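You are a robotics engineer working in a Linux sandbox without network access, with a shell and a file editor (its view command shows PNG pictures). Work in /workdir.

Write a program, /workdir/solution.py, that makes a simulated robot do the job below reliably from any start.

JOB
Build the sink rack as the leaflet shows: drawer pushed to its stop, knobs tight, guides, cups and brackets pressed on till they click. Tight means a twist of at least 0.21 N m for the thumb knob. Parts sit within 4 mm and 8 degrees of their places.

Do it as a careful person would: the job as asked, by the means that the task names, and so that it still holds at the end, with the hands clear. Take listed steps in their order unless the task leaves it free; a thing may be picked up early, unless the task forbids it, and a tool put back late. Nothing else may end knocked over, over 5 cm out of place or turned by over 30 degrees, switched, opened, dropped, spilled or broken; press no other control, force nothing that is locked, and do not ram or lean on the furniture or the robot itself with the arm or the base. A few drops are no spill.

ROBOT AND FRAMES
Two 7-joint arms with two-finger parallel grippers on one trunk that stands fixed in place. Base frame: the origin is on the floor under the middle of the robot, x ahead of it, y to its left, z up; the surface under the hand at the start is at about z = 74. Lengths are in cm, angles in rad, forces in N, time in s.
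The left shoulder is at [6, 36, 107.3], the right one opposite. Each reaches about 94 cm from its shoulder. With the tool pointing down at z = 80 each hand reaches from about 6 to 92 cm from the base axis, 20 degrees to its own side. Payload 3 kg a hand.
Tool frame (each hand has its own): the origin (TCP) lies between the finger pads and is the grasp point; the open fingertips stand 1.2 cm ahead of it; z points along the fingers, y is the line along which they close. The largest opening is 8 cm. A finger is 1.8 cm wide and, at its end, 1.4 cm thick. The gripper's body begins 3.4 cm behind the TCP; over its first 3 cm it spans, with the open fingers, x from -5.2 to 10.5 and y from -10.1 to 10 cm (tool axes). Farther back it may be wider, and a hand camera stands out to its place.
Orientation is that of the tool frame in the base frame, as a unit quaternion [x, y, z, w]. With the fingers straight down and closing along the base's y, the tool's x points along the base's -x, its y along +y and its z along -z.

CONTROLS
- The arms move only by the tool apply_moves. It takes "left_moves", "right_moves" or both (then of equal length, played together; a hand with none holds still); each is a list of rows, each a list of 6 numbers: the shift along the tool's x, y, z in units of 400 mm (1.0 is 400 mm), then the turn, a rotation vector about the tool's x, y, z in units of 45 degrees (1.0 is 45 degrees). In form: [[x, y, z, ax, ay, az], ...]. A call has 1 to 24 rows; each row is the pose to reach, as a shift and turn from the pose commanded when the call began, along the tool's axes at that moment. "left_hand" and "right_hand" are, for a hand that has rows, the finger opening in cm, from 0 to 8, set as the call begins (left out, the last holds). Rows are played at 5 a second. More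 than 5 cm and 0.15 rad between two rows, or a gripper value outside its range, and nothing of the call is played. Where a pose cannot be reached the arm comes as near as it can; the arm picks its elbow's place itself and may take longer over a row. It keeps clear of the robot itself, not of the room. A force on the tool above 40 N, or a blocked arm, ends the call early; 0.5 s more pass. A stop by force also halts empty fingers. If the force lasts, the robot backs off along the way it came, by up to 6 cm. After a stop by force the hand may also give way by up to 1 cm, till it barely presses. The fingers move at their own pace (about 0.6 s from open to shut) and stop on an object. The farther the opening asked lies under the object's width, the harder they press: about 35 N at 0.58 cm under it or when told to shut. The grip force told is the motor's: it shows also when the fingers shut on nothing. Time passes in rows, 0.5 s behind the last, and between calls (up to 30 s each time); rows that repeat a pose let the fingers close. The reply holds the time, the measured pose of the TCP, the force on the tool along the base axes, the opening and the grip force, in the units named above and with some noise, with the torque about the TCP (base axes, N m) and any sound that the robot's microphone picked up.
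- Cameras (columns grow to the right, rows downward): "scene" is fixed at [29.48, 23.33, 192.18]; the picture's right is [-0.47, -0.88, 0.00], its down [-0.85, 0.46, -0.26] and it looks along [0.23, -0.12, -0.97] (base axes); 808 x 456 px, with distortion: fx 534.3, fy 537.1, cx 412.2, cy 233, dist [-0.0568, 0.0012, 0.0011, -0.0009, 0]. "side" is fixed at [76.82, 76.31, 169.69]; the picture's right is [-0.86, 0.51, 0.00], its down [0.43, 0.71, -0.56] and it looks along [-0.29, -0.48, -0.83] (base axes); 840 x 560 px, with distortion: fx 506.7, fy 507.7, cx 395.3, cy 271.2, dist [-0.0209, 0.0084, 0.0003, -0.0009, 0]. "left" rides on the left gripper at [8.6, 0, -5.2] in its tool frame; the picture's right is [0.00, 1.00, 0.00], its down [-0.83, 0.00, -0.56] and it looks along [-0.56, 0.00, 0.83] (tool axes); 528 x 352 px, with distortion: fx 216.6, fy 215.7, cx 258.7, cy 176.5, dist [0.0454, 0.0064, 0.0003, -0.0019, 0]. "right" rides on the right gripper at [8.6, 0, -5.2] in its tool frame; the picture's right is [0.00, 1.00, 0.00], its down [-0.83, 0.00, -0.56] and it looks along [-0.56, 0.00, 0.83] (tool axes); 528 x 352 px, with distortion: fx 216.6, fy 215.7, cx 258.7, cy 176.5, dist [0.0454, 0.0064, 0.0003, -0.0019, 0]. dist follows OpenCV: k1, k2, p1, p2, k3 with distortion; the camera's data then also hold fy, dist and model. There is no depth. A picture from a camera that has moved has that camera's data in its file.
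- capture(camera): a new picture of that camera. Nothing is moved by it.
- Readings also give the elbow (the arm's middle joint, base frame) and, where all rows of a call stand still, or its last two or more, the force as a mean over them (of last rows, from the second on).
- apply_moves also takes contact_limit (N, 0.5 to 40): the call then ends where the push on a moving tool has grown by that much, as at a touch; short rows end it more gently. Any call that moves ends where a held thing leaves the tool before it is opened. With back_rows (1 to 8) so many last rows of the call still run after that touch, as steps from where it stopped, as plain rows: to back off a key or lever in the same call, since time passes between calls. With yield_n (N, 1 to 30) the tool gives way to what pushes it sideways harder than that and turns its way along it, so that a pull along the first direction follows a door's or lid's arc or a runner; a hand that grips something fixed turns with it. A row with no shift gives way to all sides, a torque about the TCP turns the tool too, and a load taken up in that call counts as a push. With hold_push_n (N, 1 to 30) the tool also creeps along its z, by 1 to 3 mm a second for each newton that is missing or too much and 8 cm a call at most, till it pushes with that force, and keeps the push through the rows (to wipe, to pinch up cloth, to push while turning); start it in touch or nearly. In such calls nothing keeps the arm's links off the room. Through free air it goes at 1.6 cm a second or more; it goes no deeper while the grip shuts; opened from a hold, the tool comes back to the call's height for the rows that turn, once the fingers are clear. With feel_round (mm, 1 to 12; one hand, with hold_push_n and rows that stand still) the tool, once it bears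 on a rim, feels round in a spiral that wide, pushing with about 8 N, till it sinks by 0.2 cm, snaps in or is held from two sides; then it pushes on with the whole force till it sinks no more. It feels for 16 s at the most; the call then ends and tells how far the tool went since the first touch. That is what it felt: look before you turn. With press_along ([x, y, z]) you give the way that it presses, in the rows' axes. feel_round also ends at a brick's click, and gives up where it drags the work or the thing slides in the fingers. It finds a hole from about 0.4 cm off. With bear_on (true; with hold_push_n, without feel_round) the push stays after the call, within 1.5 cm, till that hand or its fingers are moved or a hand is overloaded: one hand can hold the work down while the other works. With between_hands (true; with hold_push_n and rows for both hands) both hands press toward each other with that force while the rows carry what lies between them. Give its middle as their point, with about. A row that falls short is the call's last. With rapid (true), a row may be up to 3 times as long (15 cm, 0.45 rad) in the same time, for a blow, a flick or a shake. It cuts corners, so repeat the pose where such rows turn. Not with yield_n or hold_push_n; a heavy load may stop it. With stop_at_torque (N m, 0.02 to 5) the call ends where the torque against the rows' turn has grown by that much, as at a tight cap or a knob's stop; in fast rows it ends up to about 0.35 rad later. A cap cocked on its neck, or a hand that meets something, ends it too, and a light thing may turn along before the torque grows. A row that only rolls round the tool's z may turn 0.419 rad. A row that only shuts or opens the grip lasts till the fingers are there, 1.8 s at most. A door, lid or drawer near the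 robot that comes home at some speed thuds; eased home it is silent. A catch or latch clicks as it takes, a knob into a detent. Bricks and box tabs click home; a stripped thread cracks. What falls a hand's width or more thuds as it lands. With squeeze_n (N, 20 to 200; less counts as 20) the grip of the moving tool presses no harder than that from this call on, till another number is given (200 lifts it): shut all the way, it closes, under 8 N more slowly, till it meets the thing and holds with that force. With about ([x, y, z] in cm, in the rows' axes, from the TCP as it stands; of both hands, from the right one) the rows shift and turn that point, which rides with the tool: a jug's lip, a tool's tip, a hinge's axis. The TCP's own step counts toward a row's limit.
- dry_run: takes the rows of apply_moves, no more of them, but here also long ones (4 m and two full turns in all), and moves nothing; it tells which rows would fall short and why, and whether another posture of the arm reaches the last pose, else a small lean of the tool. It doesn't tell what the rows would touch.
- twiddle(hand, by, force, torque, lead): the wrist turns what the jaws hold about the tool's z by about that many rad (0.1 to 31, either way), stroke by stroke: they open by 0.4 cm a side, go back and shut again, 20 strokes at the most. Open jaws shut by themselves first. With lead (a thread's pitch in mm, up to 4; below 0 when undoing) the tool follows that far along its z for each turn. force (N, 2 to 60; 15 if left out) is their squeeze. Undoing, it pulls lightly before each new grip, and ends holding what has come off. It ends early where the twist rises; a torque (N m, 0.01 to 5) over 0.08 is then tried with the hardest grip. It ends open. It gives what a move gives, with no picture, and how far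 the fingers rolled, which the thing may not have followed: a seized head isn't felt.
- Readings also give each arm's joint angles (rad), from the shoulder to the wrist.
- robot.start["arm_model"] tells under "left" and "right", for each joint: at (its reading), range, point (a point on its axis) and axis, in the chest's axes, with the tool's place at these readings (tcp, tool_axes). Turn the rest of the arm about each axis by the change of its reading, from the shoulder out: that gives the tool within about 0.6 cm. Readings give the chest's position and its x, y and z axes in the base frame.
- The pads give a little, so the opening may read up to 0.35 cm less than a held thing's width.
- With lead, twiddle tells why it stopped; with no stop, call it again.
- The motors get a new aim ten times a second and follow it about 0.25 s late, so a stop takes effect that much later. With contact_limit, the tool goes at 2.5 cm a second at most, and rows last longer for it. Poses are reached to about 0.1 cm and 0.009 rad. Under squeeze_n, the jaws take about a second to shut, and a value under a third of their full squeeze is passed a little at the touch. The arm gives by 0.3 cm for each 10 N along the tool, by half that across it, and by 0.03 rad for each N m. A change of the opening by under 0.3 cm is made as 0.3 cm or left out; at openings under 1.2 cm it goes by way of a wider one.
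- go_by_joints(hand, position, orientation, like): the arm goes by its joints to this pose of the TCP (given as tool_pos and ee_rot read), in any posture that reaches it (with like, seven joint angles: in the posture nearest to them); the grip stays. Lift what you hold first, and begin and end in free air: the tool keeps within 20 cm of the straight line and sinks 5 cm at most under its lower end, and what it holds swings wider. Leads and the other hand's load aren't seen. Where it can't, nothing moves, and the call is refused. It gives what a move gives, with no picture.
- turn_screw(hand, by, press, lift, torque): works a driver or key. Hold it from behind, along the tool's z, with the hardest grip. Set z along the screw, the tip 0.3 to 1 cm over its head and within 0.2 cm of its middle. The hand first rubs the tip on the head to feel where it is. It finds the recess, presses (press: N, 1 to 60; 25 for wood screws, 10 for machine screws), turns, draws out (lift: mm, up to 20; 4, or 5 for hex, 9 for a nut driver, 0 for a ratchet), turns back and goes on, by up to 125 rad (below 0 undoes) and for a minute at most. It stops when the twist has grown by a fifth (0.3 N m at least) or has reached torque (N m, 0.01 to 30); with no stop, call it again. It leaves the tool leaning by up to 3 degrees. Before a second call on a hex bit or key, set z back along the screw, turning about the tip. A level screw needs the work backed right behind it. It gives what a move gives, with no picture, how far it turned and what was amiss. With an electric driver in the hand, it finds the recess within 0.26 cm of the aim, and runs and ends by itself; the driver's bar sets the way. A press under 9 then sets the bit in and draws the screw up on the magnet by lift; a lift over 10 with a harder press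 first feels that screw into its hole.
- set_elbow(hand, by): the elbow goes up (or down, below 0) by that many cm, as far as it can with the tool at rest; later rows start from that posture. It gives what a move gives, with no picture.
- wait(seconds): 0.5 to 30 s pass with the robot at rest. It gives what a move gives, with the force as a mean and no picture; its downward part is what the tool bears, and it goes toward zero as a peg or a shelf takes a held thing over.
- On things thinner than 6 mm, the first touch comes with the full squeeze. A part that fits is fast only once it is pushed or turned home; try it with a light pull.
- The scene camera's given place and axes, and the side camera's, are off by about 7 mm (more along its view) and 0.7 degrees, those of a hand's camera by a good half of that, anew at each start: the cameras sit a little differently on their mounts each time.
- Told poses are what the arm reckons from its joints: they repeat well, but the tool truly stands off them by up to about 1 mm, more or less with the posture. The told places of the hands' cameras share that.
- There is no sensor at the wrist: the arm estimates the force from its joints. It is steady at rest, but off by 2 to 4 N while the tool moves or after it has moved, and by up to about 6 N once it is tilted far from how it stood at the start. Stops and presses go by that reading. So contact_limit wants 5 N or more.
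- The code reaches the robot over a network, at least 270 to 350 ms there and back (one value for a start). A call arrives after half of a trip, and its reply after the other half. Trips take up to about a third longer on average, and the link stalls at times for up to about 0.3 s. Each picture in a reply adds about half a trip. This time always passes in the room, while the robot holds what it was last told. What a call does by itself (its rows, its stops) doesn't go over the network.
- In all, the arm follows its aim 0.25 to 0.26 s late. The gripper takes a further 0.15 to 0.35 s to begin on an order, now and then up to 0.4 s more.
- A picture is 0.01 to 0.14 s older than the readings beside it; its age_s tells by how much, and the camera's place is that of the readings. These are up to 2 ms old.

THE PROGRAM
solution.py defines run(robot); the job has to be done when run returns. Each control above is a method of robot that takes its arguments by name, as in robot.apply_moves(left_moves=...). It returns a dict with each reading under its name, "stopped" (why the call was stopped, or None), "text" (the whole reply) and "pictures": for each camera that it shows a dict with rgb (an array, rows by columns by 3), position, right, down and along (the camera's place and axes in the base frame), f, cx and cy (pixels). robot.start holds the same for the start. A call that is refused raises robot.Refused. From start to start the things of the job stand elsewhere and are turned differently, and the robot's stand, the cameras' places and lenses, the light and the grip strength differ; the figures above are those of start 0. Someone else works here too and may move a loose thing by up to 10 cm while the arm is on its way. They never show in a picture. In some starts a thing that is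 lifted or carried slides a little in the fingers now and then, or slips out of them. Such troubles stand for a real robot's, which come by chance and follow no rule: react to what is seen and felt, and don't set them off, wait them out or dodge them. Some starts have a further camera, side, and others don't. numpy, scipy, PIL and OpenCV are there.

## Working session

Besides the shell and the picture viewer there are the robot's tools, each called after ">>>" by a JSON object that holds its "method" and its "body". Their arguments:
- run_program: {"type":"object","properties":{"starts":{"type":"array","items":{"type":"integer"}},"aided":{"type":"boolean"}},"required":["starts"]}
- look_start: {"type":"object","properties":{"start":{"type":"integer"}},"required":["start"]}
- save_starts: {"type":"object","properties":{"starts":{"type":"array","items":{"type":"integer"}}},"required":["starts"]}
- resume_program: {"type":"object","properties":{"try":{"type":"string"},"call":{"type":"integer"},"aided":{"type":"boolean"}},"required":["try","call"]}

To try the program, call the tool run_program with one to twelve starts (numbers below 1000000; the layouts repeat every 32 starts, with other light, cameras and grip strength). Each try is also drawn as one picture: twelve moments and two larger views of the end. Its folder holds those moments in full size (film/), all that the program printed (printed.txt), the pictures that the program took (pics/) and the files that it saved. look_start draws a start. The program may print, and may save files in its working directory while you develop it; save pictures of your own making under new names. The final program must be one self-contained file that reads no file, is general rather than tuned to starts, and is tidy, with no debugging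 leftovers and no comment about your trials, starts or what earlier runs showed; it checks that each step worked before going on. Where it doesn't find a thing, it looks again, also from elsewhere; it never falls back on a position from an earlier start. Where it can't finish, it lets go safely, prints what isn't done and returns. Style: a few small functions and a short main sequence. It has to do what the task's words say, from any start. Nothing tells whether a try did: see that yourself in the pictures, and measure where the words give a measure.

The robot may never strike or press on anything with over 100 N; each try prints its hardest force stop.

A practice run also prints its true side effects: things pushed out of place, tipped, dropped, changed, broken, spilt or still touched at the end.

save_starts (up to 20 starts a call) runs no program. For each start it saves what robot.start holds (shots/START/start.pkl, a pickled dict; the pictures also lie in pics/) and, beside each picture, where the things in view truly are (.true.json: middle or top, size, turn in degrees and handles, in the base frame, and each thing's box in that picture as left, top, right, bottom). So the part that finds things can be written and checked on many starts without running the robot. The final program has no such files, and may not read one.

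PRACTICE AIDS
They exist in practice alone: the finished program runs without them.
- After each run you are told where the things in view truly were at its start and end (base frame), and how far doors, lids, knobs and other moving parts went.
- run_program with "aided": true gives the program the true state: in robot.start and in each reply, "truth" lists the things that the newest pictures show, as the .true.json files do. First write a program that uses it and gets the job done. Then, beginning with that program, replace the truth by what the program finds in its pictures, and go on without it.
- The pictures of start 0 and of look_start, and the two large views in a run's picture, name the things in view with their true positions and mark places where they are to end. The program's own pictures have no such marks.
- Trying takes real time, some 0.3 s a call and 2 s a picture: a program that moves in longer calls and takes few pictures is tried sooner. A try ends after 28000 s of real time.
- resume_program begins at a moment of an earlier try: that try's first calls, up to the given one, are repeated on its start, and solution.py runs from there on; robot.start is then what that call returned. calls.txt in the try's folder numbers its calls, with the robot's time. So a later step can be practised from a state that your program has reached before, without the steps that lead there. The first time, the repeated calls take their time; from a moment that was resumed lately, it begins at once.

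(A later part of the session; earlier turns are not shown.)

```bash
cd /workdir; cat src/a_geom.py src/b_models.py
```

```text
"""Builds the sink rack with two arms, guided by the hand cameras.

Every part is found by fitting its model to pictures. A part that lies the wrong way for its place is
passed from hand to hand until one hand has a grip that can fit it. Lengths are in cm; a pose is a
4 x 4 matrix.
"""
import functools
import itertools
from dataclasses import dataclass, field, replace

import cv2
import numpy as np
from scipy.linalg import eigh
from scipy.spatial.transform import Rotation

cv2.setNumThreads(1)
RANDOM = np.random.default_rng(0)
X, Y, Z = np.eye(3)
SAME = np.eye(4)
TABLE = 74.0


class Trouble(Exception):
    """A step did not go as it should."""


class Blocked(Trouble):
    """An arm could not get where it was to go."""


# ------------------------------------------------------------------ geometry

def unit(v):
    return v / (np.linalg.norm(v, axis=-1, keepdims=True) + 1e-12)


def shift(*v):
    pose = np.eye(4)
    pose[:3, 3] = np.ravel(v)
    return pose


def turn(axis, degrees):
    pose = np.eye(4)
    pose[:3, :3] = cv2.Rodrigues(unit(np.asarray(axis, float)) * np.radians(degrees))[0]
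    return pose


def frame(origin, approach, closing):
    """Pose with its z along `approach` and its y toward `closing`."""
    z = unit(np.asarray(approach, float))
    y = unit(closing - np.dot(closing, z) * z)
    pose = shift(origin)
    pose[:3, :3] = np.column_stack([np.cross(y, z), y, z])
    return pose


def inv(pose):
    return np.linalg.inv(pose)


def carry(pose, points):
    """The points as one pose, or each of many poses, carries them."""
    points = np.asarray(points, float)
    origin = pose[..., :3, 3] if points.ndim == 1 else pose[..., None, :3, 3]
    return points @ np.swapaxes(pose[..., :3, :3], -1, -2) + origin


def twist(pose):
    """Shift and rotation vector of a pose."""
    return np.concatenate([pose[..., :3, 3], Rotation.from_matrix(pose[..., :3, :3]).as_rotvec()], axis=-1)


def untwist(six):
    pose = shift(six[:3])
    pose[:3, :3] = cv2.Rodrigues(np.array(six[3:], float))[0]
    return pose


def gap(a, b):
    """Distance and angle (degrees) between two poses."""
    six = twist(inv(a) @ b)
    return np.linalg.norm(six[:3]), np.degrees(np.linalg.norm(six[3:]))


def raised(pose, height):
    return shift(0, 0, height) @ pose


def backed(pose, distance):
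    return pose @ shift(0, 0, -distance)


def spaced(a, b, pitch):
    """Points at the middles of equal steps from a to b."""
    count = max(1, int(round(np.linalg.norm(b - a) / pitch)))
    return a + np.outer((np.arange(count) + 0.5) / count, b - a)


def circle(radius, a=0.0, b=0.0, sides=20):
    angles = np.arange(sides) * 2 * np.pi / sides
    return np.c_[a + radius * np.cos(angles), b + radius * np.sin(angles)]


def oblong(xs, ys):
    return [(xs[0], ys[0]), (xs[1], ys[0]), (xs[1], ys[1]), (xs[0], ys[1])]


def about(middle, half):
    return middle - half, middle + half


def anticlockwise(outline):
    flat = np.array(outline, float)
    return flat if cv2.contourArea(flat.astype(np.float32), oriented=True) > 0 else flat[::-1]


class Prism:
    """A convex outline drawn out along one axis; `curved` marks an outline that stands for a curve."""

    def __init__(self, outline, span, tint=None, axis=2, curved=False):
        flat, up = anticlockwise(outline), np.eye(3)[axis]
        bottom, top = (np.roll(np.c_[flat, np.full(len(flat), level)], axis + 1, axis=1) for level in sorted(span))
        sides = unit(np.cross(np.roll(bottom, -1, axis=0) - bottom, up))
        self.tint, self.corners = tint, np.vstack([bottom, top])
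        self.normals = np.vstack([sides, -up, up])
        self.offsets = np.r_[(sides * bottom).sum(1), -up @ bottom[0], up @ top[0]]
        self.edges = []
        for i, j in zip(range(len(flat)), np.roll(range(len(flat)), -1)):
            self.edges += [(bottom[i], bottom[j], sides[i], -up, False), (top[i], top[j], sides[i], up, False),
                           (bottom[j], top[j], sides[i], sides[j], curved)]


def block(xs, ys, zs, tint=None):
    return Prism(oblong(xs, ys), zs, tint)


def cylinder(radius, span, tint=None, at=(0, 0), axis=2):
    return Prism(circle(radius, *at), span, tint, axis, curved=True)


def walls(xs, ys, zs, thick, tint=None):
    inner = (ys[0] + thick, ys[1] - thick)
    return [block(xs, (ys[0], inner[0]), zs, tint), block(xs, (inner[1], ys[1]), zs, tint),
            block((xs[0], xs[0] + thick), inner, zs, tint), block((xs[1] - thick, xs[1]), inner, zs, tint)]


class Shape:
    """A union of prisms, with points along its edges. `marks` are patches on top: (outline, height, tint)."""

    def __init__(self, pieces, marks=(), pitch=0.3):
        self.pieces = pieces
        self.corners = np.vstack([piece.corners for piece in pieces])
        self.middle = (self.corners.min(0) + self.corners.max(0)) / 2
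        self.radius = np.linalg.norm(self.corners - self.middle, axis=1).max()
        self.normals = np.vstack([piece.normals for piece in pieces])
        self.offsets = np.concatenate([piece.offsets for piece in pieces])
        self.firsts = np.cumsum([0] + [len(piece.offsets) for piece in pieces[:-1]])
        self.patches = [(piece.corners, piece.tint) for piece in pieces if piece.tint]
        edges = [(*edge, edge[2] + edge[3], piece.tint or '', False) for piece in pieces for edge in piece.edges]
        for outline, height, tint in marks:
            ring = np.c_[anticlockwise(outline), np.full(len(outline), height)]
            self.patches.append((ring, tint))
            edges += [(a, b, Z, Z, False, np.cross(b - a, Z), tint, True) for a, b in zip(ring, np.roll(ring, -1, axis=0))]
        self.patch_corners = np.vstack([corners for corners, _ in self.patches])
        self.patch_firsts = np.cumsum([0] + [len(corners) for corners, _ in self.patches])
        runs = [spaced(a, b, pitch) for a, b, *_ in edges]
        points, edge_of = np.vstack(runs), np.repeat(np.arange(len(edges)), [len(run) for run in runs])
        start, end, face_a, face_b, curved, outward, tint, mark = (np.array(column)[edge_of] for column in zip(*edges))
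        along = unit(end - start)
        keep = mark | np.where(curved, self.depth(points + 0.01 * face_a) > 0, self.is_crease(points, along, face_a))
        self.points, self.along, self.face_a, self.face_b, self.curved, self.outward, self.tint, self.mark = (
            column[keep] for column in (points, along, face_a, face_b, curved, unit(outward), tint, mark))

    def depth(self, points):
        """About the distance from the surface, below zero inside."""
        return np.maximum.reduceat(points @ self.normals.T - self.offsets, self.firsts, axis=1).min(1)

    def is_crease(self, points, along, face):
        """Whether the union really has an edge there, not a seam in a flat face or inside it."""
        across = np.cross(along, face)
        angles = (np.arange(24) + 0.5) * np.pi / 12
        inside = sum(self.depth(points + 0.02 * (np.cos(a) * face + np.sin(a) * across)) < 1e-6 for a in angles)
        return (inside != 12) & (inside < 23)

    def hides(self, points, eye, margin=-0.012):
        """Whether the shape, grown by the margin, lies between each point and the eye."""
        near = points @ self.normals.T - self.offsets - margin
        slope = (eye @ self.normals.T - self.offsets - margin) - near
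        crossing = -near / np.where(np.abs(slope) < 1e-9, 1e-9, slope)
        enter = np.maximum.reduceat(np.where(slope < -1e-9, crossing, 0.0), self.firsts, axis=1)
        leave = np.minimum.reduceat(np.where(slope < -1e-9, 1.0, crossing), self.firsts, axis=1)
        return (enter < np.minimum(leave, 1.0)).any(1)

    def seen_from(self, eye):
        """Indices of the edge points that show from the eye, and which of them bound a patch of colour."""
        to_eye = eye - self.points
        front_a, front_b = (to_eye * self.face_a).sum(1) > 0, (to_eye * self.face_b).sum(1) > 0
        index = np.flatnonzero(np.where(self.curved, front_a != front_b, front_a | front_b))
        index = index[~self.hides(self.points[index], eye)]
        return index, ((front_a != front_b) | self.mark)[index]


# ------------------------------------------------------------------ the hand

FINGERTIP, HALF_FINGER, WIDEST = 1.2, 0.9, 8.0
BODY = np.array([[(-2.2, -10.1, -5.0), (2.2, 10.1, -3.4)], [(-3.1, -10.1, -10.3), (3.1, 10.1, -5.0)],
                 [(3.0, -2.0, -9.5), (10.5, 2.0, -4.8)], [(-5.2, -1.8, -8.8), (-3.0, 1.8, -4.6)],
                 [(-4.4, -4.4, -16.0), (4.4, 4.4, -10.3)]]) + [(-0.5, -0.5, -0.5), (0.5, 0.5, 0.2)]
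HAND_BALLS = np.array([(0, y, -7, 4.6) for y in (-7.5, -2.5, 2.5, 7.5)] + [(0, y, -1.3, 2.6) for y in (-3.5, 0, 3.5)]
                      + [(8, 0, -7, 3.4), (0, 0, -13, 5), (0, 0, -21, 6.5)], float)


def hand_boxes(narrow, wide):
    """Lowest and highest corners of the boxes that the hand fills between two openings."""
    steps = [(HALF_FINGER, 1.4, -0.5, FINGERTIP), (1.05, 2.0, -1.7, -0.5), (1.05, 2.7, -3.4, -1.7)]
    fingers = [[(-half, narrow / 2, back), (half, wide / 2 + thick, front)] for half, thick, back, front in steps]
    return np.vstack([fingers, np.sort(np.multiply(fingers, (1, -1, 1)), axis=1), BODY])


def skin(boxes, pitches):
    """Points on the faces of the boxes."""
    points = []
    for (low, high), pitch in zip(boxes, pitches):
        grid = np.array(list(itertools.product(*(np.linspace(a, b, int((b - a) / pitch) + 2) for a, b in zip(low, high)))))
        points.append(grid[((grid == low) | (grid == high)).any(1)])
    return np.vstack(points)


@functools.lru_cache(64)
def hand_skin(narrow, wide):
    return skin(hand_boxes(narrow, wide), [0.7] * 6 + [1.4] * 4 + [2.5])


def outside(boxes, points):
    """How far the nearest of the points is from the boxes."""
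    return np.maximum(boxes[:, None, 0] - points, points - boxes[:, None, 1]).max(2).min()


def box_gaps(boxes, others, poses):
    """Least gap between the boxes and the other boxes, for each pose of these."""
    theirs = poses[:, :3, :3].swapaxes(1, 2)
    mine = np.broadcast_to(np.eye(3), theirs.shape)
    axes = np.concatenate([mine, theirs, unit(np.cross(mine[:, :, None], theirs[:, None])).reshape(-1, 9, 3)], axis=1).swapaxes(1, 2)
    (a, half_a), (b, half_b) = ((some.mean(-2) @ along, np.ptp(some, axis=-2) / 2 @ np.abs(along))
                                for some, along in ((boxes, axes), (others, theirs @ axes)))
    b += poses[:, None, :3, 3] @ axes
    return (np.abs(a[:, :, None] - b[:, None]) - half_a[:, :, None] - half_b[:, None]).max(3).min((1, 2))


def finger_pieces(opening):
    outlines = [[(0, -0.5), (0, 1.2), (1.35, 1.2), (1.65, -0.5)], [(0.8, -0.5), (1.65, -0.5), (2.1, -1.5), (1.1, -1.5)],
                [(1.1, -1.5), (2.1, -1.5), (2.8, -2.8), (2.8, -4.5), (1.6, -4.5)]]
    return [Prism((np.array(outline) + (opening / 2, 0)) * (side, 1), about(0, half), tint, axis=0)
            for side in (-1, 1) for outline, half, tint in zip(outlines, (0.95, 1.0, 1.05), ('dark', None, None))]


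# ------------------------------------------------------------------ the parts

@dataclass(eq=False)
class Grip:
    """Where the tool stands on a part. `fits` marks a grip with which the part can be put in its place."""
    pose: np.ndarray
    width: float
    cost: float
    fits: bool
    play: float
    give: float

    @property
    def opening(self):
        return min(WIDEST, self.width + 2 * self.play)

    def boxes(self):
        """What the hand fills as it comes in along its axis and closes."""
        return hand_boxes(self.width, self.opening) - [[[0, 0, 6], [0, 0, 0]]]


def pinch(tip, approach, closing, width, tilts=(0,), cost=0.0, fits=False, play=0.7, give=0.45):
    """Grips whose fingertips come as far as `tip`: one for each tilt and each side for the camera."""
    grips = []
    for tilt in tilts:
        lead = FINGERTIP * np.cos(np.radians(tilt)) + HALF_FINGER * abs(np.sin(np.radians(tilt)))
        pose = frame(tip - lead * approach, approach, closing) @ turn(Y, tilt)
        grips += [Grip(pose @ turn(Z, roll), width, cost + abs(tilt) / 40, fits, play, give) for roll in (0, 180)]
    return grips


def leaning(*degrees):
    return (0, *degrees, *(-angle for angle in degrees))


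@dataclass(eq=False)
class Kind:
    """A sort of thing. Each of its `cues` is a tint, the points where it may show best and the size of the patch; `rests` are
    the ways it can lie flat and `leans` some ways it can lean; `alike` are the turns that leave it the same, `twins` those
    that leave it nearly so but for some dark `telltales`, and `spin` is the axis about which it is round. `plain` is the merit
    that it has when well seen."""
    name: str
    shape: Shape
    cues: list = ()
    rests: list = field(default_factory=lambda: [SAME])
    leans: list = field(default_factory=list)
    grips: list = field(default_factory=list)
    alike: list = field(default_factory=lambda: [SAME])
    spin: np.ndarray = None
    yaws: range = range(0, 360, 15)
    margin: float = 0.05
    twins: list = ()
    telltales: list = ()
    plain: float = 0.55

    def levers(self, pose):
        """How far the thing, in that pose, reaches out from each of the room's axes through its middle."""
        corners = (self.shape.corners - self.shape.middle) @ pose[:3, :3].T
        return np.sqrt(((corners ** 2).sum(1, keepdims=True) - corners ** 2).max(0))

    def spread(self, pose):
        """How far off a first guess at its pose may be."""
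        loose, levers = bool(self.leans), self.levers(pose)
        return np.r_[[0.4 + 0.05 * self.shape.radius] * 2, 0.3 * loose, [0.12 * loose] * 2, 0.4 / np.sqrt(levers[2] + 3)]

    def slack(self, pose):
        """How far off a good guess may be."""
        turning = np.minimum(0.35 / self.levers(pose), 0.15)
        return np.r_[0.35, 0.35, 0.15, turning[:2] if self.leans else [0.004] * 2, turning[2]]

    def angle(self, pose, other):
        """Degrees between two poses, as far as they can be told apart."""
        if self.spin is None:
            return min(gap(pose @ same, other)[1] for same in self.alike)
        axis = other[:3, :3] @ self.spin
        return np.degrees(np.arccos(np.clip(max((pose @ same)[:3, :3] @ self.spin @ axis for same in self.alike), -1, 1)))

    def __post_init__(self):
        grips = []
        for grip, same in itertools.product(self.grips, self.alike):
            pose = same @ grip.pose
            fresh = not any(np.allclose(pose, other.pose, atol=1e-6) for other in grips)
            if fresh and outside(grip.boxes(), carry(inv(pose), self.shape.points)) > -0.04:
                grips.append(replace(grip, pose=pose))
        self.grips = grips


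def turns(axis, count):
    return [turn(axis, 360 * k / count) for k in range(count)]


SIDES = (-1, 1)
PLATE_TOP, POST_LENGTH, SHELF_FLOOR, SHELF_TOP, SHELF_WALL = 1.38, 12.5, 0.4, 2.85, 7.1
STUDS = [(11.0 * u, 5.5 * v) for v in (1, -1) for u in SIDES]
RACK_MIDDLE, GUIDE_SPAN, BRACKET_SPAN, CUP_SPAN = -0.1, 8.9, 5.88, 4.22


def base_kind():
    pieces = [block(about(0, 12.6), about(0, 8.1), (0, PLATE_TOP), 'white'),
              block(about(0, 5.95), (7.54, 8.1), (PLATE_TOP, 2.7), 'dark')]
    for u, v in STUDS:
        pieces += walls(about(u, 1.2), about(v + RACK_MIDDLE, 1.2), (PLATE_TOP, 3.77), 0.3, 'white')
    holes = [(circle(0.33, u * GUIDE_SPAN, RACK_MIDDLE + v * 2.6, 12), PLATE_TOP, 'dark') for u in SIDES for v in SIDES]
    grips = pinch((0, 7.82, 1.65), -Z, Y, 0.56, leaning(15, 30), fits=True)
    grips += [grip for u, v in STUDS for grip in pinch((u, v + RACK_MIDDLE, 1.7), -Z, Y, 2.4, leaning(20), 1, True)]
    return Kind('base', Shape(pieces, holes), [('white', (0, 0, 1.2), 18), ('dark', (0, 7.8, 2.2), 3)], grips=grips, plain=0.46)


def guide_kind():
    pieces = [block(about(0, 0.5), about(0, 3.8), (0, 2), 'dark')]
    pieces += [cylinder(0.29, (-0.78, 0), 'dark', (0, v * 2.6)) for v in SIDES]
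    grips = pinch((0, 0, 0.25), -Z, X, 1, leaning(15, 30), fits=True) + pinch((0, 0, 1.1), -Z, X, 1, leaning(20), 1, True)
    grips += pinch((0, 2.3, 0.25), -Z, X, 1, leaning(20), 0.6) + pinch((0, 0, 1.7), Z, X, 1, cost=0.6)
    for v in (-1.1, 0, 1.1):
        grips += pinch((-0.35, v, 1), -X, Z, 2, leaning(15, 30))
    grips += pinch((0, 2.1, 1), -Y, X, 1, leaning(25)) + pinch((-0.35, 0, 1), -X, Y, 7.6, leaning(15, 30), 2.5)
    rests = [turn(Y, 90), SAME, turn(Y, 180)]
    leans = [turn(Y, 90) @ turn(Z, side * 12) for side in SIDES] + [turn(Y, 110), turn(Y, 70)]
    return Kind('guide', Shape(pieces, pitch=0.2), [('dark', [(0, 0, 1), (0, 2.4, 1)], 3.5)], rests, leans, grips, turns(Z, 2),
                twins=[shift(Z) @ roll @ shift(-Z) for roll in turns(Y, 4)[1:]], telltales=[(0, v * 2.6, -0.45) for v in SIDES], plain=0.63)


def drawer_kind():
    pieces = walls(about(0, 8.25), about(0, 6.5), (0, 6), 0.25, 'beige')
    pieces += [block(about(0, 8), about(0, 6.25), (0, 0.3), 'beige'), block(about(0, 2), (-8.1, -6.5), (3.4, 4.7), 'dark')]
    grips = pinch((0, 6.38, 3.9), -Z, Y, 0.25, leaning(15, 30), fits=True, play=1.0)
    for u in SIDES:
        grips += pinch((u * 8.13, 0, 3.9), -Z, X, 0.25, leaning(15, 30), 0.3, True, 1.0)
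        grips += pinch((u * 3.5, -6.38, 3.9), -Z, Y, 0.25, leaning(15), 1.5, True, 1.0)
    return Kind('drawer', Shape(pieces, pitch=0.5), [('beige', (0, 0, 3), 13)], grips=grips, twins=[turn(Z, 180)],
                telltales=[(u, -7.6, 4.05) for u in SIDES], plain=0.5)


def post_kind():
    pieces = [block(about(0, 0.8), about(0, 0.8), (0, POST_LENGTH), 'wood'), cylinder(0.28, (POST_LENGTH, 14.1))]
    grips = pinch((0, 0, 10.7), -Z, Y, 1.6, leaning(15, 30), fits=True)
    for height in (3, 6.2):
        grips += pinch((-0.65, 0, height), -X, Y, 1.6, leaning(20), 0.3)
    return Kind('post', Shape(pieces), [('wood', (0, 0, 7), 2)], [SAME, turn(Y, 90)], [turn(Y, 80)], grips, turns(Z, 4),
                twins=turns(Z, 16)[1:4])


def shelf_kind():
    pieces = [block(about(0, 12.5), about(0, 7.3), (0, SHELF_FLOOR), 'white')]
    pieces += walls(about(0, 8.64), about(0, 7.3), (SHELF_FLOOR, SHELF_TOP), 0.39, 'white')
    pieces += [block(about(0, 4), (-7.33, -7.3), (0.62, 2.2), 'green')]
    for v, span, half in ((-SHELF_WALL, BRACKET_SPAN, 1.14), (SHELF_WALL, CUP_SPAN, 2.26)):
        pieces += [block(about(a * span + b * half, 0.12), about(v, 0.2), (SHELF_TOP, 3.16), 'dark') for a in SIDES for b in SIDES]
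    marks = [(oblong(about(0, 4), (-6.5, -4.5)), SHELF_FLOOR, 'green')]
    marks += [(circle(0.47, u, v, 12), SHELF_FLOOR, 'dark') for u, v in STUDS]
    grips = []
    for side in SIDES:
        grips += pinch((0, side * SHELF_WALL, 0.8), -Z, Y, 0.39, leaning(15, 30), fits=True, play=0.9)
        grips += pinch((side * 8.45, 0, 0.8), -Z, X, 0.39, leaning(15, 30), 0.8, True, 0.9)
    return Kind('shelf', Shape(pieces, marks), [('green', (0, -5.5, SHELF_FLOOR), 4)], grips=grips, plain=0.38)


def knob_kind():
    pieces = [cylinder(0.8, (0, 2.2), 'brass'), cylinder(1.4, (2.2, 3.76), 'dark')]
    grips = pinch((0, 0, 2.3), -Z, Y, 2.8, fits=True) + pinch((-0.95, 0, 3.1), -X, Y, 2.8, leaning(15, 30), give=0.7)
    grips += pinch((-0.95, 0, 1.05), -X, Y, 1.6, leaning(15, 30), 0.2) + pinch((0, 0, 1.6), Z, Y, 1.6, cost=0.2)
    rests, leans = ([turn(Y, tilt) for tilt in tilts] for tilts in ((90, 0, 180), (76, 64, 103)))
    cues = [('brass', (0, 0, 1.1), 2), ('dark', (0, 0, 3.5), 3)]
    return Kind('knob', Shape(pieces, pitch=0.2), cues, rests, leans, grips, turns(Z, 16), Z)


def hook(half, tint):
    """The cap and the lip that go over a wall of the shelf; the lip lies toward -y."""
    lip = [(-0.22, 0), (-0.55, 0), (-0.55, -1.2), (-0.5, -1.2), (-0.22, -0.95)]
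    return [block(about(0, half), about(0, 0.55), (0, 1), tint), Prism(lip, about(0, half), tint, axis=0)]


def bracket_kind():
    leg = [(0.22, 0), (0.55, 0), (0.55, -2.4), (0.5, -2.4), (0.22, -2.15)]
    arm = [[(0.55, -2.4), (0.55, -0.4), (2.05, -0.4), (2.2, -0.55), (2.2, -2.4)], oblong((2.2, 3.3), (-2.4, -1.8)),
           [(3.75, -2.4), (3.75, -0.4), (3.45, -0.4), (3.3, -0.55), (3.3, -2.4)]]
    pieces = hook(0.9, 'orange') + [Prism(leg, about(0, 0.9), 'orange', axis=0)]
    pieces += [Prism(outline, about(0, 0.6), 'orange', axis=0) for outline in arm]
    grips = pinch((0, 0, -0.2), -Z, Y, 1.1, leaning(15, 30), fits=True) + pinch((0, 2.0, -2.0), -Z, X, 1.2, leaning(20), 0.5)
    grips += pinch((0, 2.1, -0.75), Z, X, 1.2, leaning(20, 40)) + pinch((0, 1.2, -1.6), -Y, X, 1.2, leaning(20), 0.2)
    for side in SIDES:
        grips += pinch((side * 0.45, 0, 0.8), side * X, Y, 1.1, leaning(15, 30))
        grips += pinch((side * 0.3, 1.6, -0.8), side * X, Y, 4.3, leaning(15, 30), 1)
        grips += pinch((side * 0.45, 1.8, -1.4), side * X, Z, 2, leaning(15, 30), 0.5)
    rests, leans = ([turn(Y, side * tilt) @ turn(Z, side * -5.6) for side in SIDES for tilt in tilts] for tilts in ((90,), (105, 75)))
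    rests += [SAME, turn(X, 90), turn(X, -90), turn(X, 203)]
    return Kind('bracket', Shape(pieces, pitch=0.15), [('orange', (0, 1.1, -1), 3.5)], rests, leans, grips)


def cup_kind():
    pieces = hook(2.0, 'green') + [block(about(0, 2.5), ys, (-6, 0), 'green') for ys in ((0.22, 0.5), (4.57, 4.85))]
    pieces += [Prism([(u * 2.8, 0.52), (u * 2.5, 0.22), (u * 2.5, 4.85), (u * 2.8, 4.55)], (-6, 0), 'green') for u in SIDES]
    pieces += [block(about(0, 2.5), (0.5, 4.57), (-6, -5.7), 'green')]
    grips = pinch((0, 0, -0.6), -Z, Y, 1.1, leaning(15, 30), fits=True) + pinch((0, 2.9, -2.2), -Z, X, 5.6, leaning(20), 0.5)
    grips += pinch((0, 2.5, -3.8), Z, X, 5.6, leaning(25), 0.2) + pinch((0, 2.53, -3.8), Z, Y, 4.63, leaning(25), 0.2)
    for side in SIDES:
        grips += pinch((0, 2.53 + side * 0.1, -4.3), side * Y, X, 5.6, leaning(15, 30), give=1.2)
        grips += pinch((-side * 0.4, 2.53, -4.3), side * X, Y, 4.63, leaning(15, 30), give=1.5)
    rests = [SAME, turn(X, 81), turn(X, -90), turn(Y, 90), turn(Y, -90)]
    return Kind('cup', Shape(pieces), [('green', (0, 2.4, -3), 6)], rests, [turn(X, 193)], grips)


def rod_kind():
    pieces = [cylinder(0.48, about(0, 6.8), 'brass', axis=0)]
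    pieces += [cylinder(0.72, (side * 6.8, side * 7.65), 'brass', axis=0) for side in SIDES]
    grips = pinch((0, 0, -0.6), -Z, Y, 1, leaning(15, 30), fits=True)
    grips += [grip for side in SIDES for grip in pinch((side * 2.8, 0, -0.6), -Z, Y, 1, leaning(25), 0.6, True)]
    return Kind('rod', Shape(pieces), [('brass', [(0, 0, 0), (3, 0, 0), (6, 0, 0)], 3.5)], [SAME], [turn(Y, 8), turn(Y, 16)], grips,
                [a @ b for a in turns(X, 12) for b in turns(Z, 2)], X, range(0, 360, 10))


def tray_kind(fixtures):
    pieces = [block(about(0, 13.17), about(0, 15.67), (0, 0.4), 'grey'), *walls(about(0, 13.5), about(0, 16), (0, 1.05), 0.33, 'grey')]
    pieces += [block(about(u, a), about(v, b), (0.4, top), 'grey') for u, v, a, b, top in fixtures]
    return Kind('tray', Shape(pieces, pitch=0.6), margin=0, plain=0.4)


def leaflet_kind():
    drawings = [(u, v, 1.5, 1.0) for u, v in ((5, 24), (-15, 13.5), (-5, 13.5), (5, 13.5), (15, 13.5), (-10, 5))]
    marks = [(oblong(about(u, a), about(v, b)), 0, 'beige') for u, v, a, b in drawings]
    marks += [(oblong((7.8, 12.2), (8, 9)), 0, 'green')]
    return Kind('leaflet', Shape([block(about(0, 21), (0.5, 31), (-0.5, 0), 'white')], marks, 1.0), rests=[turn(X, 61)])


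@functools.lru_cache(16)
def hand_kind(opening):
    body = [block(*zip(low, high)) for low, high in BODY]
    return Kind('hand', Shape(finger_pieces(opening) + body, pitch=99), margin=0.25)


BASE, GUIDE, DRAWER, POST, SHELF = base_kind(), guide_kind(), drawer_kind(), post_kind(), shelf_kind()
KNOB, BRACKET, CUP, ROD, LEAFLET = knob_kind(), bracket_kind(), cup_kind(), rod_kind(), leaflet_kind()
DRAWER_TRAY = tray_kind([(7.5, -6.8, 4.5, 0.2, 3.15), (10, 0.45, 0.92, 0.9, 1.9), (10, 10.4, 0.92, 0.9, 1.9),
                         (-5, -13.1, 0.3, 1, 1.8), (5, -13.1, 0.3, 1, 1.8)])
SHELF_TRAY = tray_kind([(u * 3.2, -4.97, 1.25, 1.25, 2) for u in (-3, -1, 1, 3)]
                       + [(u * 3.3, -11.55, 0.22, 0.22, 1.2) for u in (-3, -1, 1, 3)])
FLOORS = {DRAWER_TRAY: 0.4, SHELF_TRAY: 0.4, BASE: PLATE_TOP, DRAWER: 0.3, SHELF: SHELF_FLOOR}
COUNTS = {BASE: 1, DRAWER: 1, SHELF: 1, POST: 4, CUP: 2, ROD: 1, KNOB: 4, BRACKET: 2, GUIDE: 2}


@dataclass(eq=False)
class Thing:
    """A thing where it is; `fitted` marks a part of the rack."""
    kind: Kind
    pose: np.ndarray
    fitted: bool = False

    @property
    def middle(self):
        return carry(self.pose, self.kind.shape.middle)


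UNSEEN = Thing(Kind('room that may be taken', Shape([block((25, 110), (-70, 85), (0, 15), 'white'),
                                                     block((76, 110), (-35, 50), (0, 26))], pitch=99)), shift(0, 0, TABLE))
```

```bash
cd /workdir; cat src/c_motion.py
```

```text
# ------------------------------------------------------------------ room to move

class Relief:
    """How high things stand over each spot of the table, as they are and grown sideways."""
    CELL, CORNER, SIZE = 0.2, np.array([15.0, -80.0]), np.array([520, 880])

    def __init__(self, things, ground):
        self.top = ground.astype(np.float32)
        for thing in things:
            for piece in thing.kind.shape.pieces:
                self.add(piece, thing.pose)
        self.near, self.wide = (cv2.dilate(self.top, np.ones((size, size))) for size in (3, 21))

    def add(self, piece, pose):
        corners = carry(pose, piece.corners)
        cells = (corners[:, :2] - self.CORNER) / self.CELL
        low, high = (np.clip(end, 0, self.SIZE).astype(int) for end in (cells.min(0) - 1, cells.max(0) + 2))
        if (high > low).all():
            covered = np.zeros(high - low, np.uint8)
            cv2.fillConvexPoly(covered, cv2.convexHull(((cells - low)[:, ::-1] * 16).astype(np.int32)), 1, shift=4)
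            spots = self.CORNER + (np.argwhere(covered) + low) * self.CELL - pose[:2, 3]
            normals = piece.normals @ pose[:3, :3].T
            up = normals[:, 2] > 0.3
            roof = pose[2, 3] + ((piece.offsets[up] - spots @ normals[up, :2].T) / normals[up, 2]).min(1)
            window = self.top[low[0]:high[0], low[1]:high[1]]
            window[covered > 0] = np.maximum(window[covered > 0], np.minimum(roof, corners[:, 2].max()))

    @classmethod
    def under(cls, points, layer):
        cells = np.clip(np.rint((points[..., :2] - cls.CORNER) / cls.CELL).astype(int), 0, cls.SIZE - 1)
        return layer[cells[..., 0], cells[..., 1]]

    def headroom(self, points, layer):
        """Least height of each set of points over what lies under them."""
        return (points[..., 2] - self.under(points, layer)).min(-1)


BALL_BOTTOM = np.vstack([-Z] + [np.c_[circle(np.sin(a), sides=10), np.full(10, -np.cos(a))] for a in (0.7, 1.35)])


def undersides(balls):
    points = balls[..., None, :3] + balls[..., None, 3:] * BALL_BOTTOM
    return points.reshape(*balls.shape[:-2], -1, 3)


def apart(balls, others):
    """Least gap between two sets of balls (x, y, z, radius)."""
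    a, b = balls[..., :, None, :], others[..., None, :, :]
    return (np.linalg.norm(a[..., :3] - b[..., :3], axis=-1) - a[..., 3] - b[..., 3]).min((-1, -2))


def between(start, goal, step=4.7, long_way=False):
    """Poses on the straight way to the goal; `long_way` rolls the other way round the tool's axis."""
    change = inv(start) @ goal
    x, y, z, w = Rotation.from_matrix(change[:3, :3]).as_quat()
    roll = (np.degrees(2 * np.arctan2(z, w)) + 180) % 360 - 180
    swing = twist(change @ turn(Z, -roll))[3:]
    roll -= 360 * np.sign(roll) * long_way
    angle = np.hypot(np.linalg.norm(swing), np.radians(roll))
    count = int(max(np.linalg.norm(change[:3, 3]) / step, angle / 0.14)) + 1
    return [start @ untwist(np.r_[change[:3, 3], swing] * t) @ turn(Z, roll * t) for t in np.arange(1, count + 1) / count]


def arch(heights):
    """The lowest line without dips that stays over the heights."""
    line = np.array(heights, float)
    for i, j in itertools.combinations(range(len(line)), 2):
        line[i:j + 1] = np.maximum(line[i:j + 1], np.linspace(heights[i], heights[j], j - i + 1))
    return line


# ------------------------------------------------------------------ the arms

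DOWN = frame((0, 0, 0), -Z, Y)
EASY_POSTURE = np.array([0, 0.2, 0, 1.9, 0, 1.0, 0])
POSTURE_PULL = np.array([0, 0, 0.25, 0, 0.08, 0, 0])


class Arm:
    """One arm: its readings, its kinematics and what it holds (`load`, by `grip`, at `hold` in the tool's frame)."""

    def __init__(self, shop, side):
        self.shop, self.side, self.load, self.grip, self.hold = shop, side, None, None, SAME
        start = shop.robot.start
        model, chest = start['arm_model'][side], np.array(start['chest axes'])
        self.at, self.home, self.limits = self.joints, self.pose, np.array(model['range'])
        self.limits[3, 0], self.limits[5] = 0.5, (-0.1, 3.0)
        self.axes, self.pivots = np.array(model['axis']) @ chest, np.array(model['point']) @ chest + start['chest position']
        self.screws = np.zeros((7, 4, 4))
        self.screws[:, :3, :3] = np.cross(np.eye(3), unit(self.axes)[:, None])
        self.screws[:, :3, 3] = np.cross(self.pivots, unit(self.axes))
        self.camera_fix = SAME

    def reading(self, name):
        return np.array(self.shop.readings[f'{self.side}_{name}'], float)

    @property
    def joints(self):
        return self.reading('joint angles')

    @property
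    def width(self):
        return float(self.reading('width'))

    @property
    def pose(self):
        pose = shift(self.reading('tool_pos'))
        pose[:3, :3] = Rotation.from_quat(self.reading('ee_rot')).as_matrix()
        return pose

    @property
    def other(self):
        return next(arm for arm in self.shop.arms if arm is not self)

    def chain(self, joints):
        """Tool poses, and the joints' pivots and axes, for many postures."""
        angles = (joints - self.at)[:, :, None, None]
        steps = SAME + np.sin(angles) * self.screws + (1 - np.cos(angles)) * (self.screws @ self.screws)
        links = np.stack(list(itertools.accumulate(steps.swapaxes(0, 1), np.matmul)), axis=1)
        pivots, axes = (np.einsum('nkij,kj->nki', links[..., :3, :3], v) for v in (self.pivots, self.axes))
        return links[:, 6] @ self.home, pivots + links[..., :3, 3], axes

    def approach(self, joints, goals, pull):
        """One step of the postures toward the goals, and how far off they were."""
        tools, pivots, axes = self.chain(joints)
        turning = Rotation.from_matrix(goals[:, :3, :3] @ tools[:, :3, :3].swapaxes(1, 2)).as_rotvec()
        miss = np.c_[(goals - tools)[:, :3, 3] / 40, turning]
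        size = np.linalg.norm(miss, axis=1, keepdims=True)
        lever = np.concatenate([np.cross(axes, tools[:, None, :3, 3] - pivots) / 40, axes], axis=2)
        cramp = np.maximum(0, self.limits[:, 0] + 0.4 - joints) - np.maximum(0, joints - self.limits[:, 1] + 0.4)
        drift = pull * (0.3 * cramp - POSTURE_PULL * joints)
        wanted = miss * np.minimum(1, 0.6 / (size + 1e-9)) - np.einsum('nki,nk->ni', lever, drift)
        step = lever @ np.linalg.solve(lever.swapaxes(1, 2) @ lever + 2e-3 * np.eye(6), wanted[..., None])
        return joints + drift + step[..., 0], size[:, 0] * 40

    def strain(self, joints):
        """A cost for postures near the ends of the joints' travel or with a twisted arm."""
        margin = np.minimum(joints - self.limits[:, 0], self.limits[:, 1] - joints)
        cost = 8 * (np.maximum(0, 0.5 - margin) ** 2).sum(1) + 0.25 * joints[:, 4] ** 2 + 0.25 * joints[:, 2] ** 2
        return np.where(margin.min(1) > 0.08, cost, np.inf)

    def postures(self, goals):
        """A posture for each goal and its strain, endless where the goal is out of reach."""
        joints, roll = np.tile(EASY_POSTURE, (len(goals), 1)), self.limits[6].mean()
        for pull in [1] * 16 + [0] * 5:
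            joints, miss = self.approach(joints, goals, pull)
            joints[:, :6] = np.clip(joints[:, :6], *self.limits[:6].T)
            joints[:, 6] = (joints[:, 6] - roll + np.pi) % (2 * np.pi) + roll - np.pi
        return joints, np.where(miss < 0.3, self.strain(joints), np.inf)

    def follow(self, poses):
        """The postures along a way from where the arm is, and the worst miss on it."""
        joints, postures, worst = self.joints[None], [], 0
        for pose in poses:
            for pull in (0.5, 0, 0):
                joints, miss = self.approach(joints, pose[None], pull)
                joints = np.clip(joints, *self.limits.T)
            postures.append(joints[0])
            worst = max(worst, miss[0])
        return np.array(postures), worst

    def balls(self, joints=None):
        """Balls that cover the arm (the first six) and its hand, for each posture."""
        tools, pivots, axes = self.chain(self.joints[None] if joints is None else joints)
        wrist, elbow = pivots[:, 5], pivots[:, 3]
        centres = [wrist + 6 * axes[:, 5], wrist - 6 * axes[:, 5], 0.7 * wrist + 0.3 * elbow, 0.4 * wrist + 0.6 * elbow,
                   elbow, (elbow + pivots[:, 0]) / 2]
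        centres = np.concatenate([np.stack(centres, axis=1), carry(tools, HAND_BALLS[:, :3])], axis=1)
        radii = np.r_[6, 6, 8.5, 8.5, 9, 9, HAND_BALLS[:, 3]]
        return np.concatenate([centres, np.broadcast_to(radii[:, None], (*centres.shape[:2], 1))], axis=2)

    def boxes(self):
        """Boxes that cover the hand and its load, in the tool's frame."""
        if not self.load:
            return hand_boxes(0, WIDEST)
        corners = carry(self.hold, self.load.kind.shape.corners)
        return np.vstack([hand_boxes(self.width, self.width), [[corners.min(0), corners.max(0)]]])

    def arm_gaps(self, joints, others):
        """Least gap between this arm and the other, but for that between the hands, for each pair of postures."""
        mine, theirs = self.balls(joints), self.other.balls(others)
        return np.minimum(apart(mine[:, :6], theirs), apart(mine, theirs[:, :6]))

    def gaps(self, joints):
        """How near this arm comes to the other in each of the postures."""
        hands = box_gaps(self.boxes(), self.other.boxes(), inv(self.chain(joints)[0]) @ self.other.pose)
        return np.minimum(hands, self.arm_gaps(joints, self.other.joints[None]))

    def costs(self, goals, relief):
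        """Strain of each goal, endless where the arm cannot take it or would touch things; and the postures."""
        joints, strain = self.postures(goals)
        return np.where(relief.headroom(undersides(self.balls(joints)[:, :6]), relief.wide) > 0, strain, np.inf), joints

    def outline(self):
        """Points of the hand and its load, in the tool's frame."""
        opening = round(self.width, 1)
        load = [carry(self.hold, self.load.kind.shape.points[::3])] if self.load else []
        return np.vstack([hand_skin(opening, opening), *load])

    def play(self, poses, opening=None, **options):
        """Moves through the poses; returns the last reply."""
        if opening is not None:
            options[f'{self.side}_hand'] = float(np.clip(opening, 0, WIDEST))
        for first in range(0, len(poses), 21):
            rows = twist(inv(self.pose) @ np.array(poses[first:first + 21])) / np.repeat([40, np.pi / 4], 3)
            reply = self.shop.call('apply_moves', **{f'{self.side}_moves': rows.tolist()}, **options)
            if reply['stopped']:
                break
        return reply

    def slide(self, goal, step=2.5, **options):
        """Moves straight to the goal through free air."""
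        stopped = self.play(between(self.pose, goal, step), **options)['stopped']
        if stopped:
            raise Blocked(f'the {self.side} arm was stopped: {stopped}')

    def withdraw(self, distance):
        """Draws the hand back along its axis, slowly at first."""
        start = self.pose
        self.slide(backed(start, 3), 0.8)
        self.slide(backed(start, distance), 3.5)

    def route(self, goal, relief, long_way):
        """Poses that go up, over whatever is in the way, and down to the goal."""
        start = self.pose
        level = np.array([start] + between(start, goal, 3.5, long_way))
        heights = level[:, 2, 3] + np.maximum(0, 1.5 - relief.headroom(carry(level, self.outline()), relief.wide))
        for _ in range(2):
            level[:, 2, 3] = arch(heights)
            joints, miss = self.follow(level)
            room = relief.headroom(undersides(self.balls(joints)[:, :6]), relief.wide)
            heights = level[:, 2, 3] + np.maximum(0, 1 - room)
            if room.min() > 0:
                break
        level[:, 2, 3] = arch(heights)
        poses = between(start, level[0], 3.5) + [level[0]] if level[0, 2, 3] > start[2, 3] + 0.2 else []
        poses += [pose for a, b in zip(level, level[1:]) for pose in between(a, b)]
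        poses += [level[-1]] + between(level[-1], goal, 2.5) if level[-1, 2, 3] > goal[2, 3] + 0.01 else []
        return poses, joints, miss

    def travel(self, goal, opening=None, clearance=3.0):
        """Takes the tool to the goal, clear of the things and of the other arm."""
        relief = self.shop.relief()
        poses, joints, miss = self.route(goal, relief, False)
        if miss > 1:
            poses, joints, miss = min((poses, joints, miss), self.route(goal, relief, True), key=lambda way: way[2])
        if self.gaps(joints).min() < min(clearance, self.gaps(self.joints[None])[0] - 0.5):
            if clearance < 1 or self.other.load or gap(self.other.pose, self.other.rest)[0] < 5:
                raise Blocked('the other arm is in the way')
            self.other.park()
            return self.travel(goal, opening, clearance)
        if miss > 3 or abs(self.joints[2]) > 1.4 and not (self.load or self.other.load):
            self.swing_to(goal)
        else:
            stopped = self.play(poses + poses[-1:], opening)['stopped']
            if stopped:
                raise Blocked(f'the {self.side} arm was stopped: {stopped}')
        distance, angle = gap(self.pose, goal)
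        if distance > 1 or angle > 3:
            self.swing_to(goal)

    def swing_to(self, goal):
        """Reaches the goal in a fresh posture by way of the joints, high over the table."""
        if gap(self.other.pose, self.other.rest)[0] > 5 and not self.other.load:
            self.other.park()
        high, above = (raised(pose, max(0, 116 - pose[2, 3])) for pose in (self.pose, goal))
        self.slide(high, 4.5)
        try:
            self.shop.call('go_by_joints', hand=self.side, position=above[:3, 3].tolist(),
                           orientation=Rotation.from_matrix(above[:3, :3]).as_quat().tolist(),
                           like=self.postures(goal[None])[0][0].tolist())
        except self.shop.robot.Refused as refusal:
            raise Blocked(f'the {self.side} arm cannot get there') from refusal
        self.slide(goal, 4)
        if gap(self.pose, goal)[0] > 1:
            raise Blocked(f'the {self.side} arm falls short')

    @property
    def rest(self):
        return shift(40, self.pivots[0, 1] * 1.45, 112) @ DOWN

    def park(self):
        self.travel(self.rest, clearance=0.5)
```

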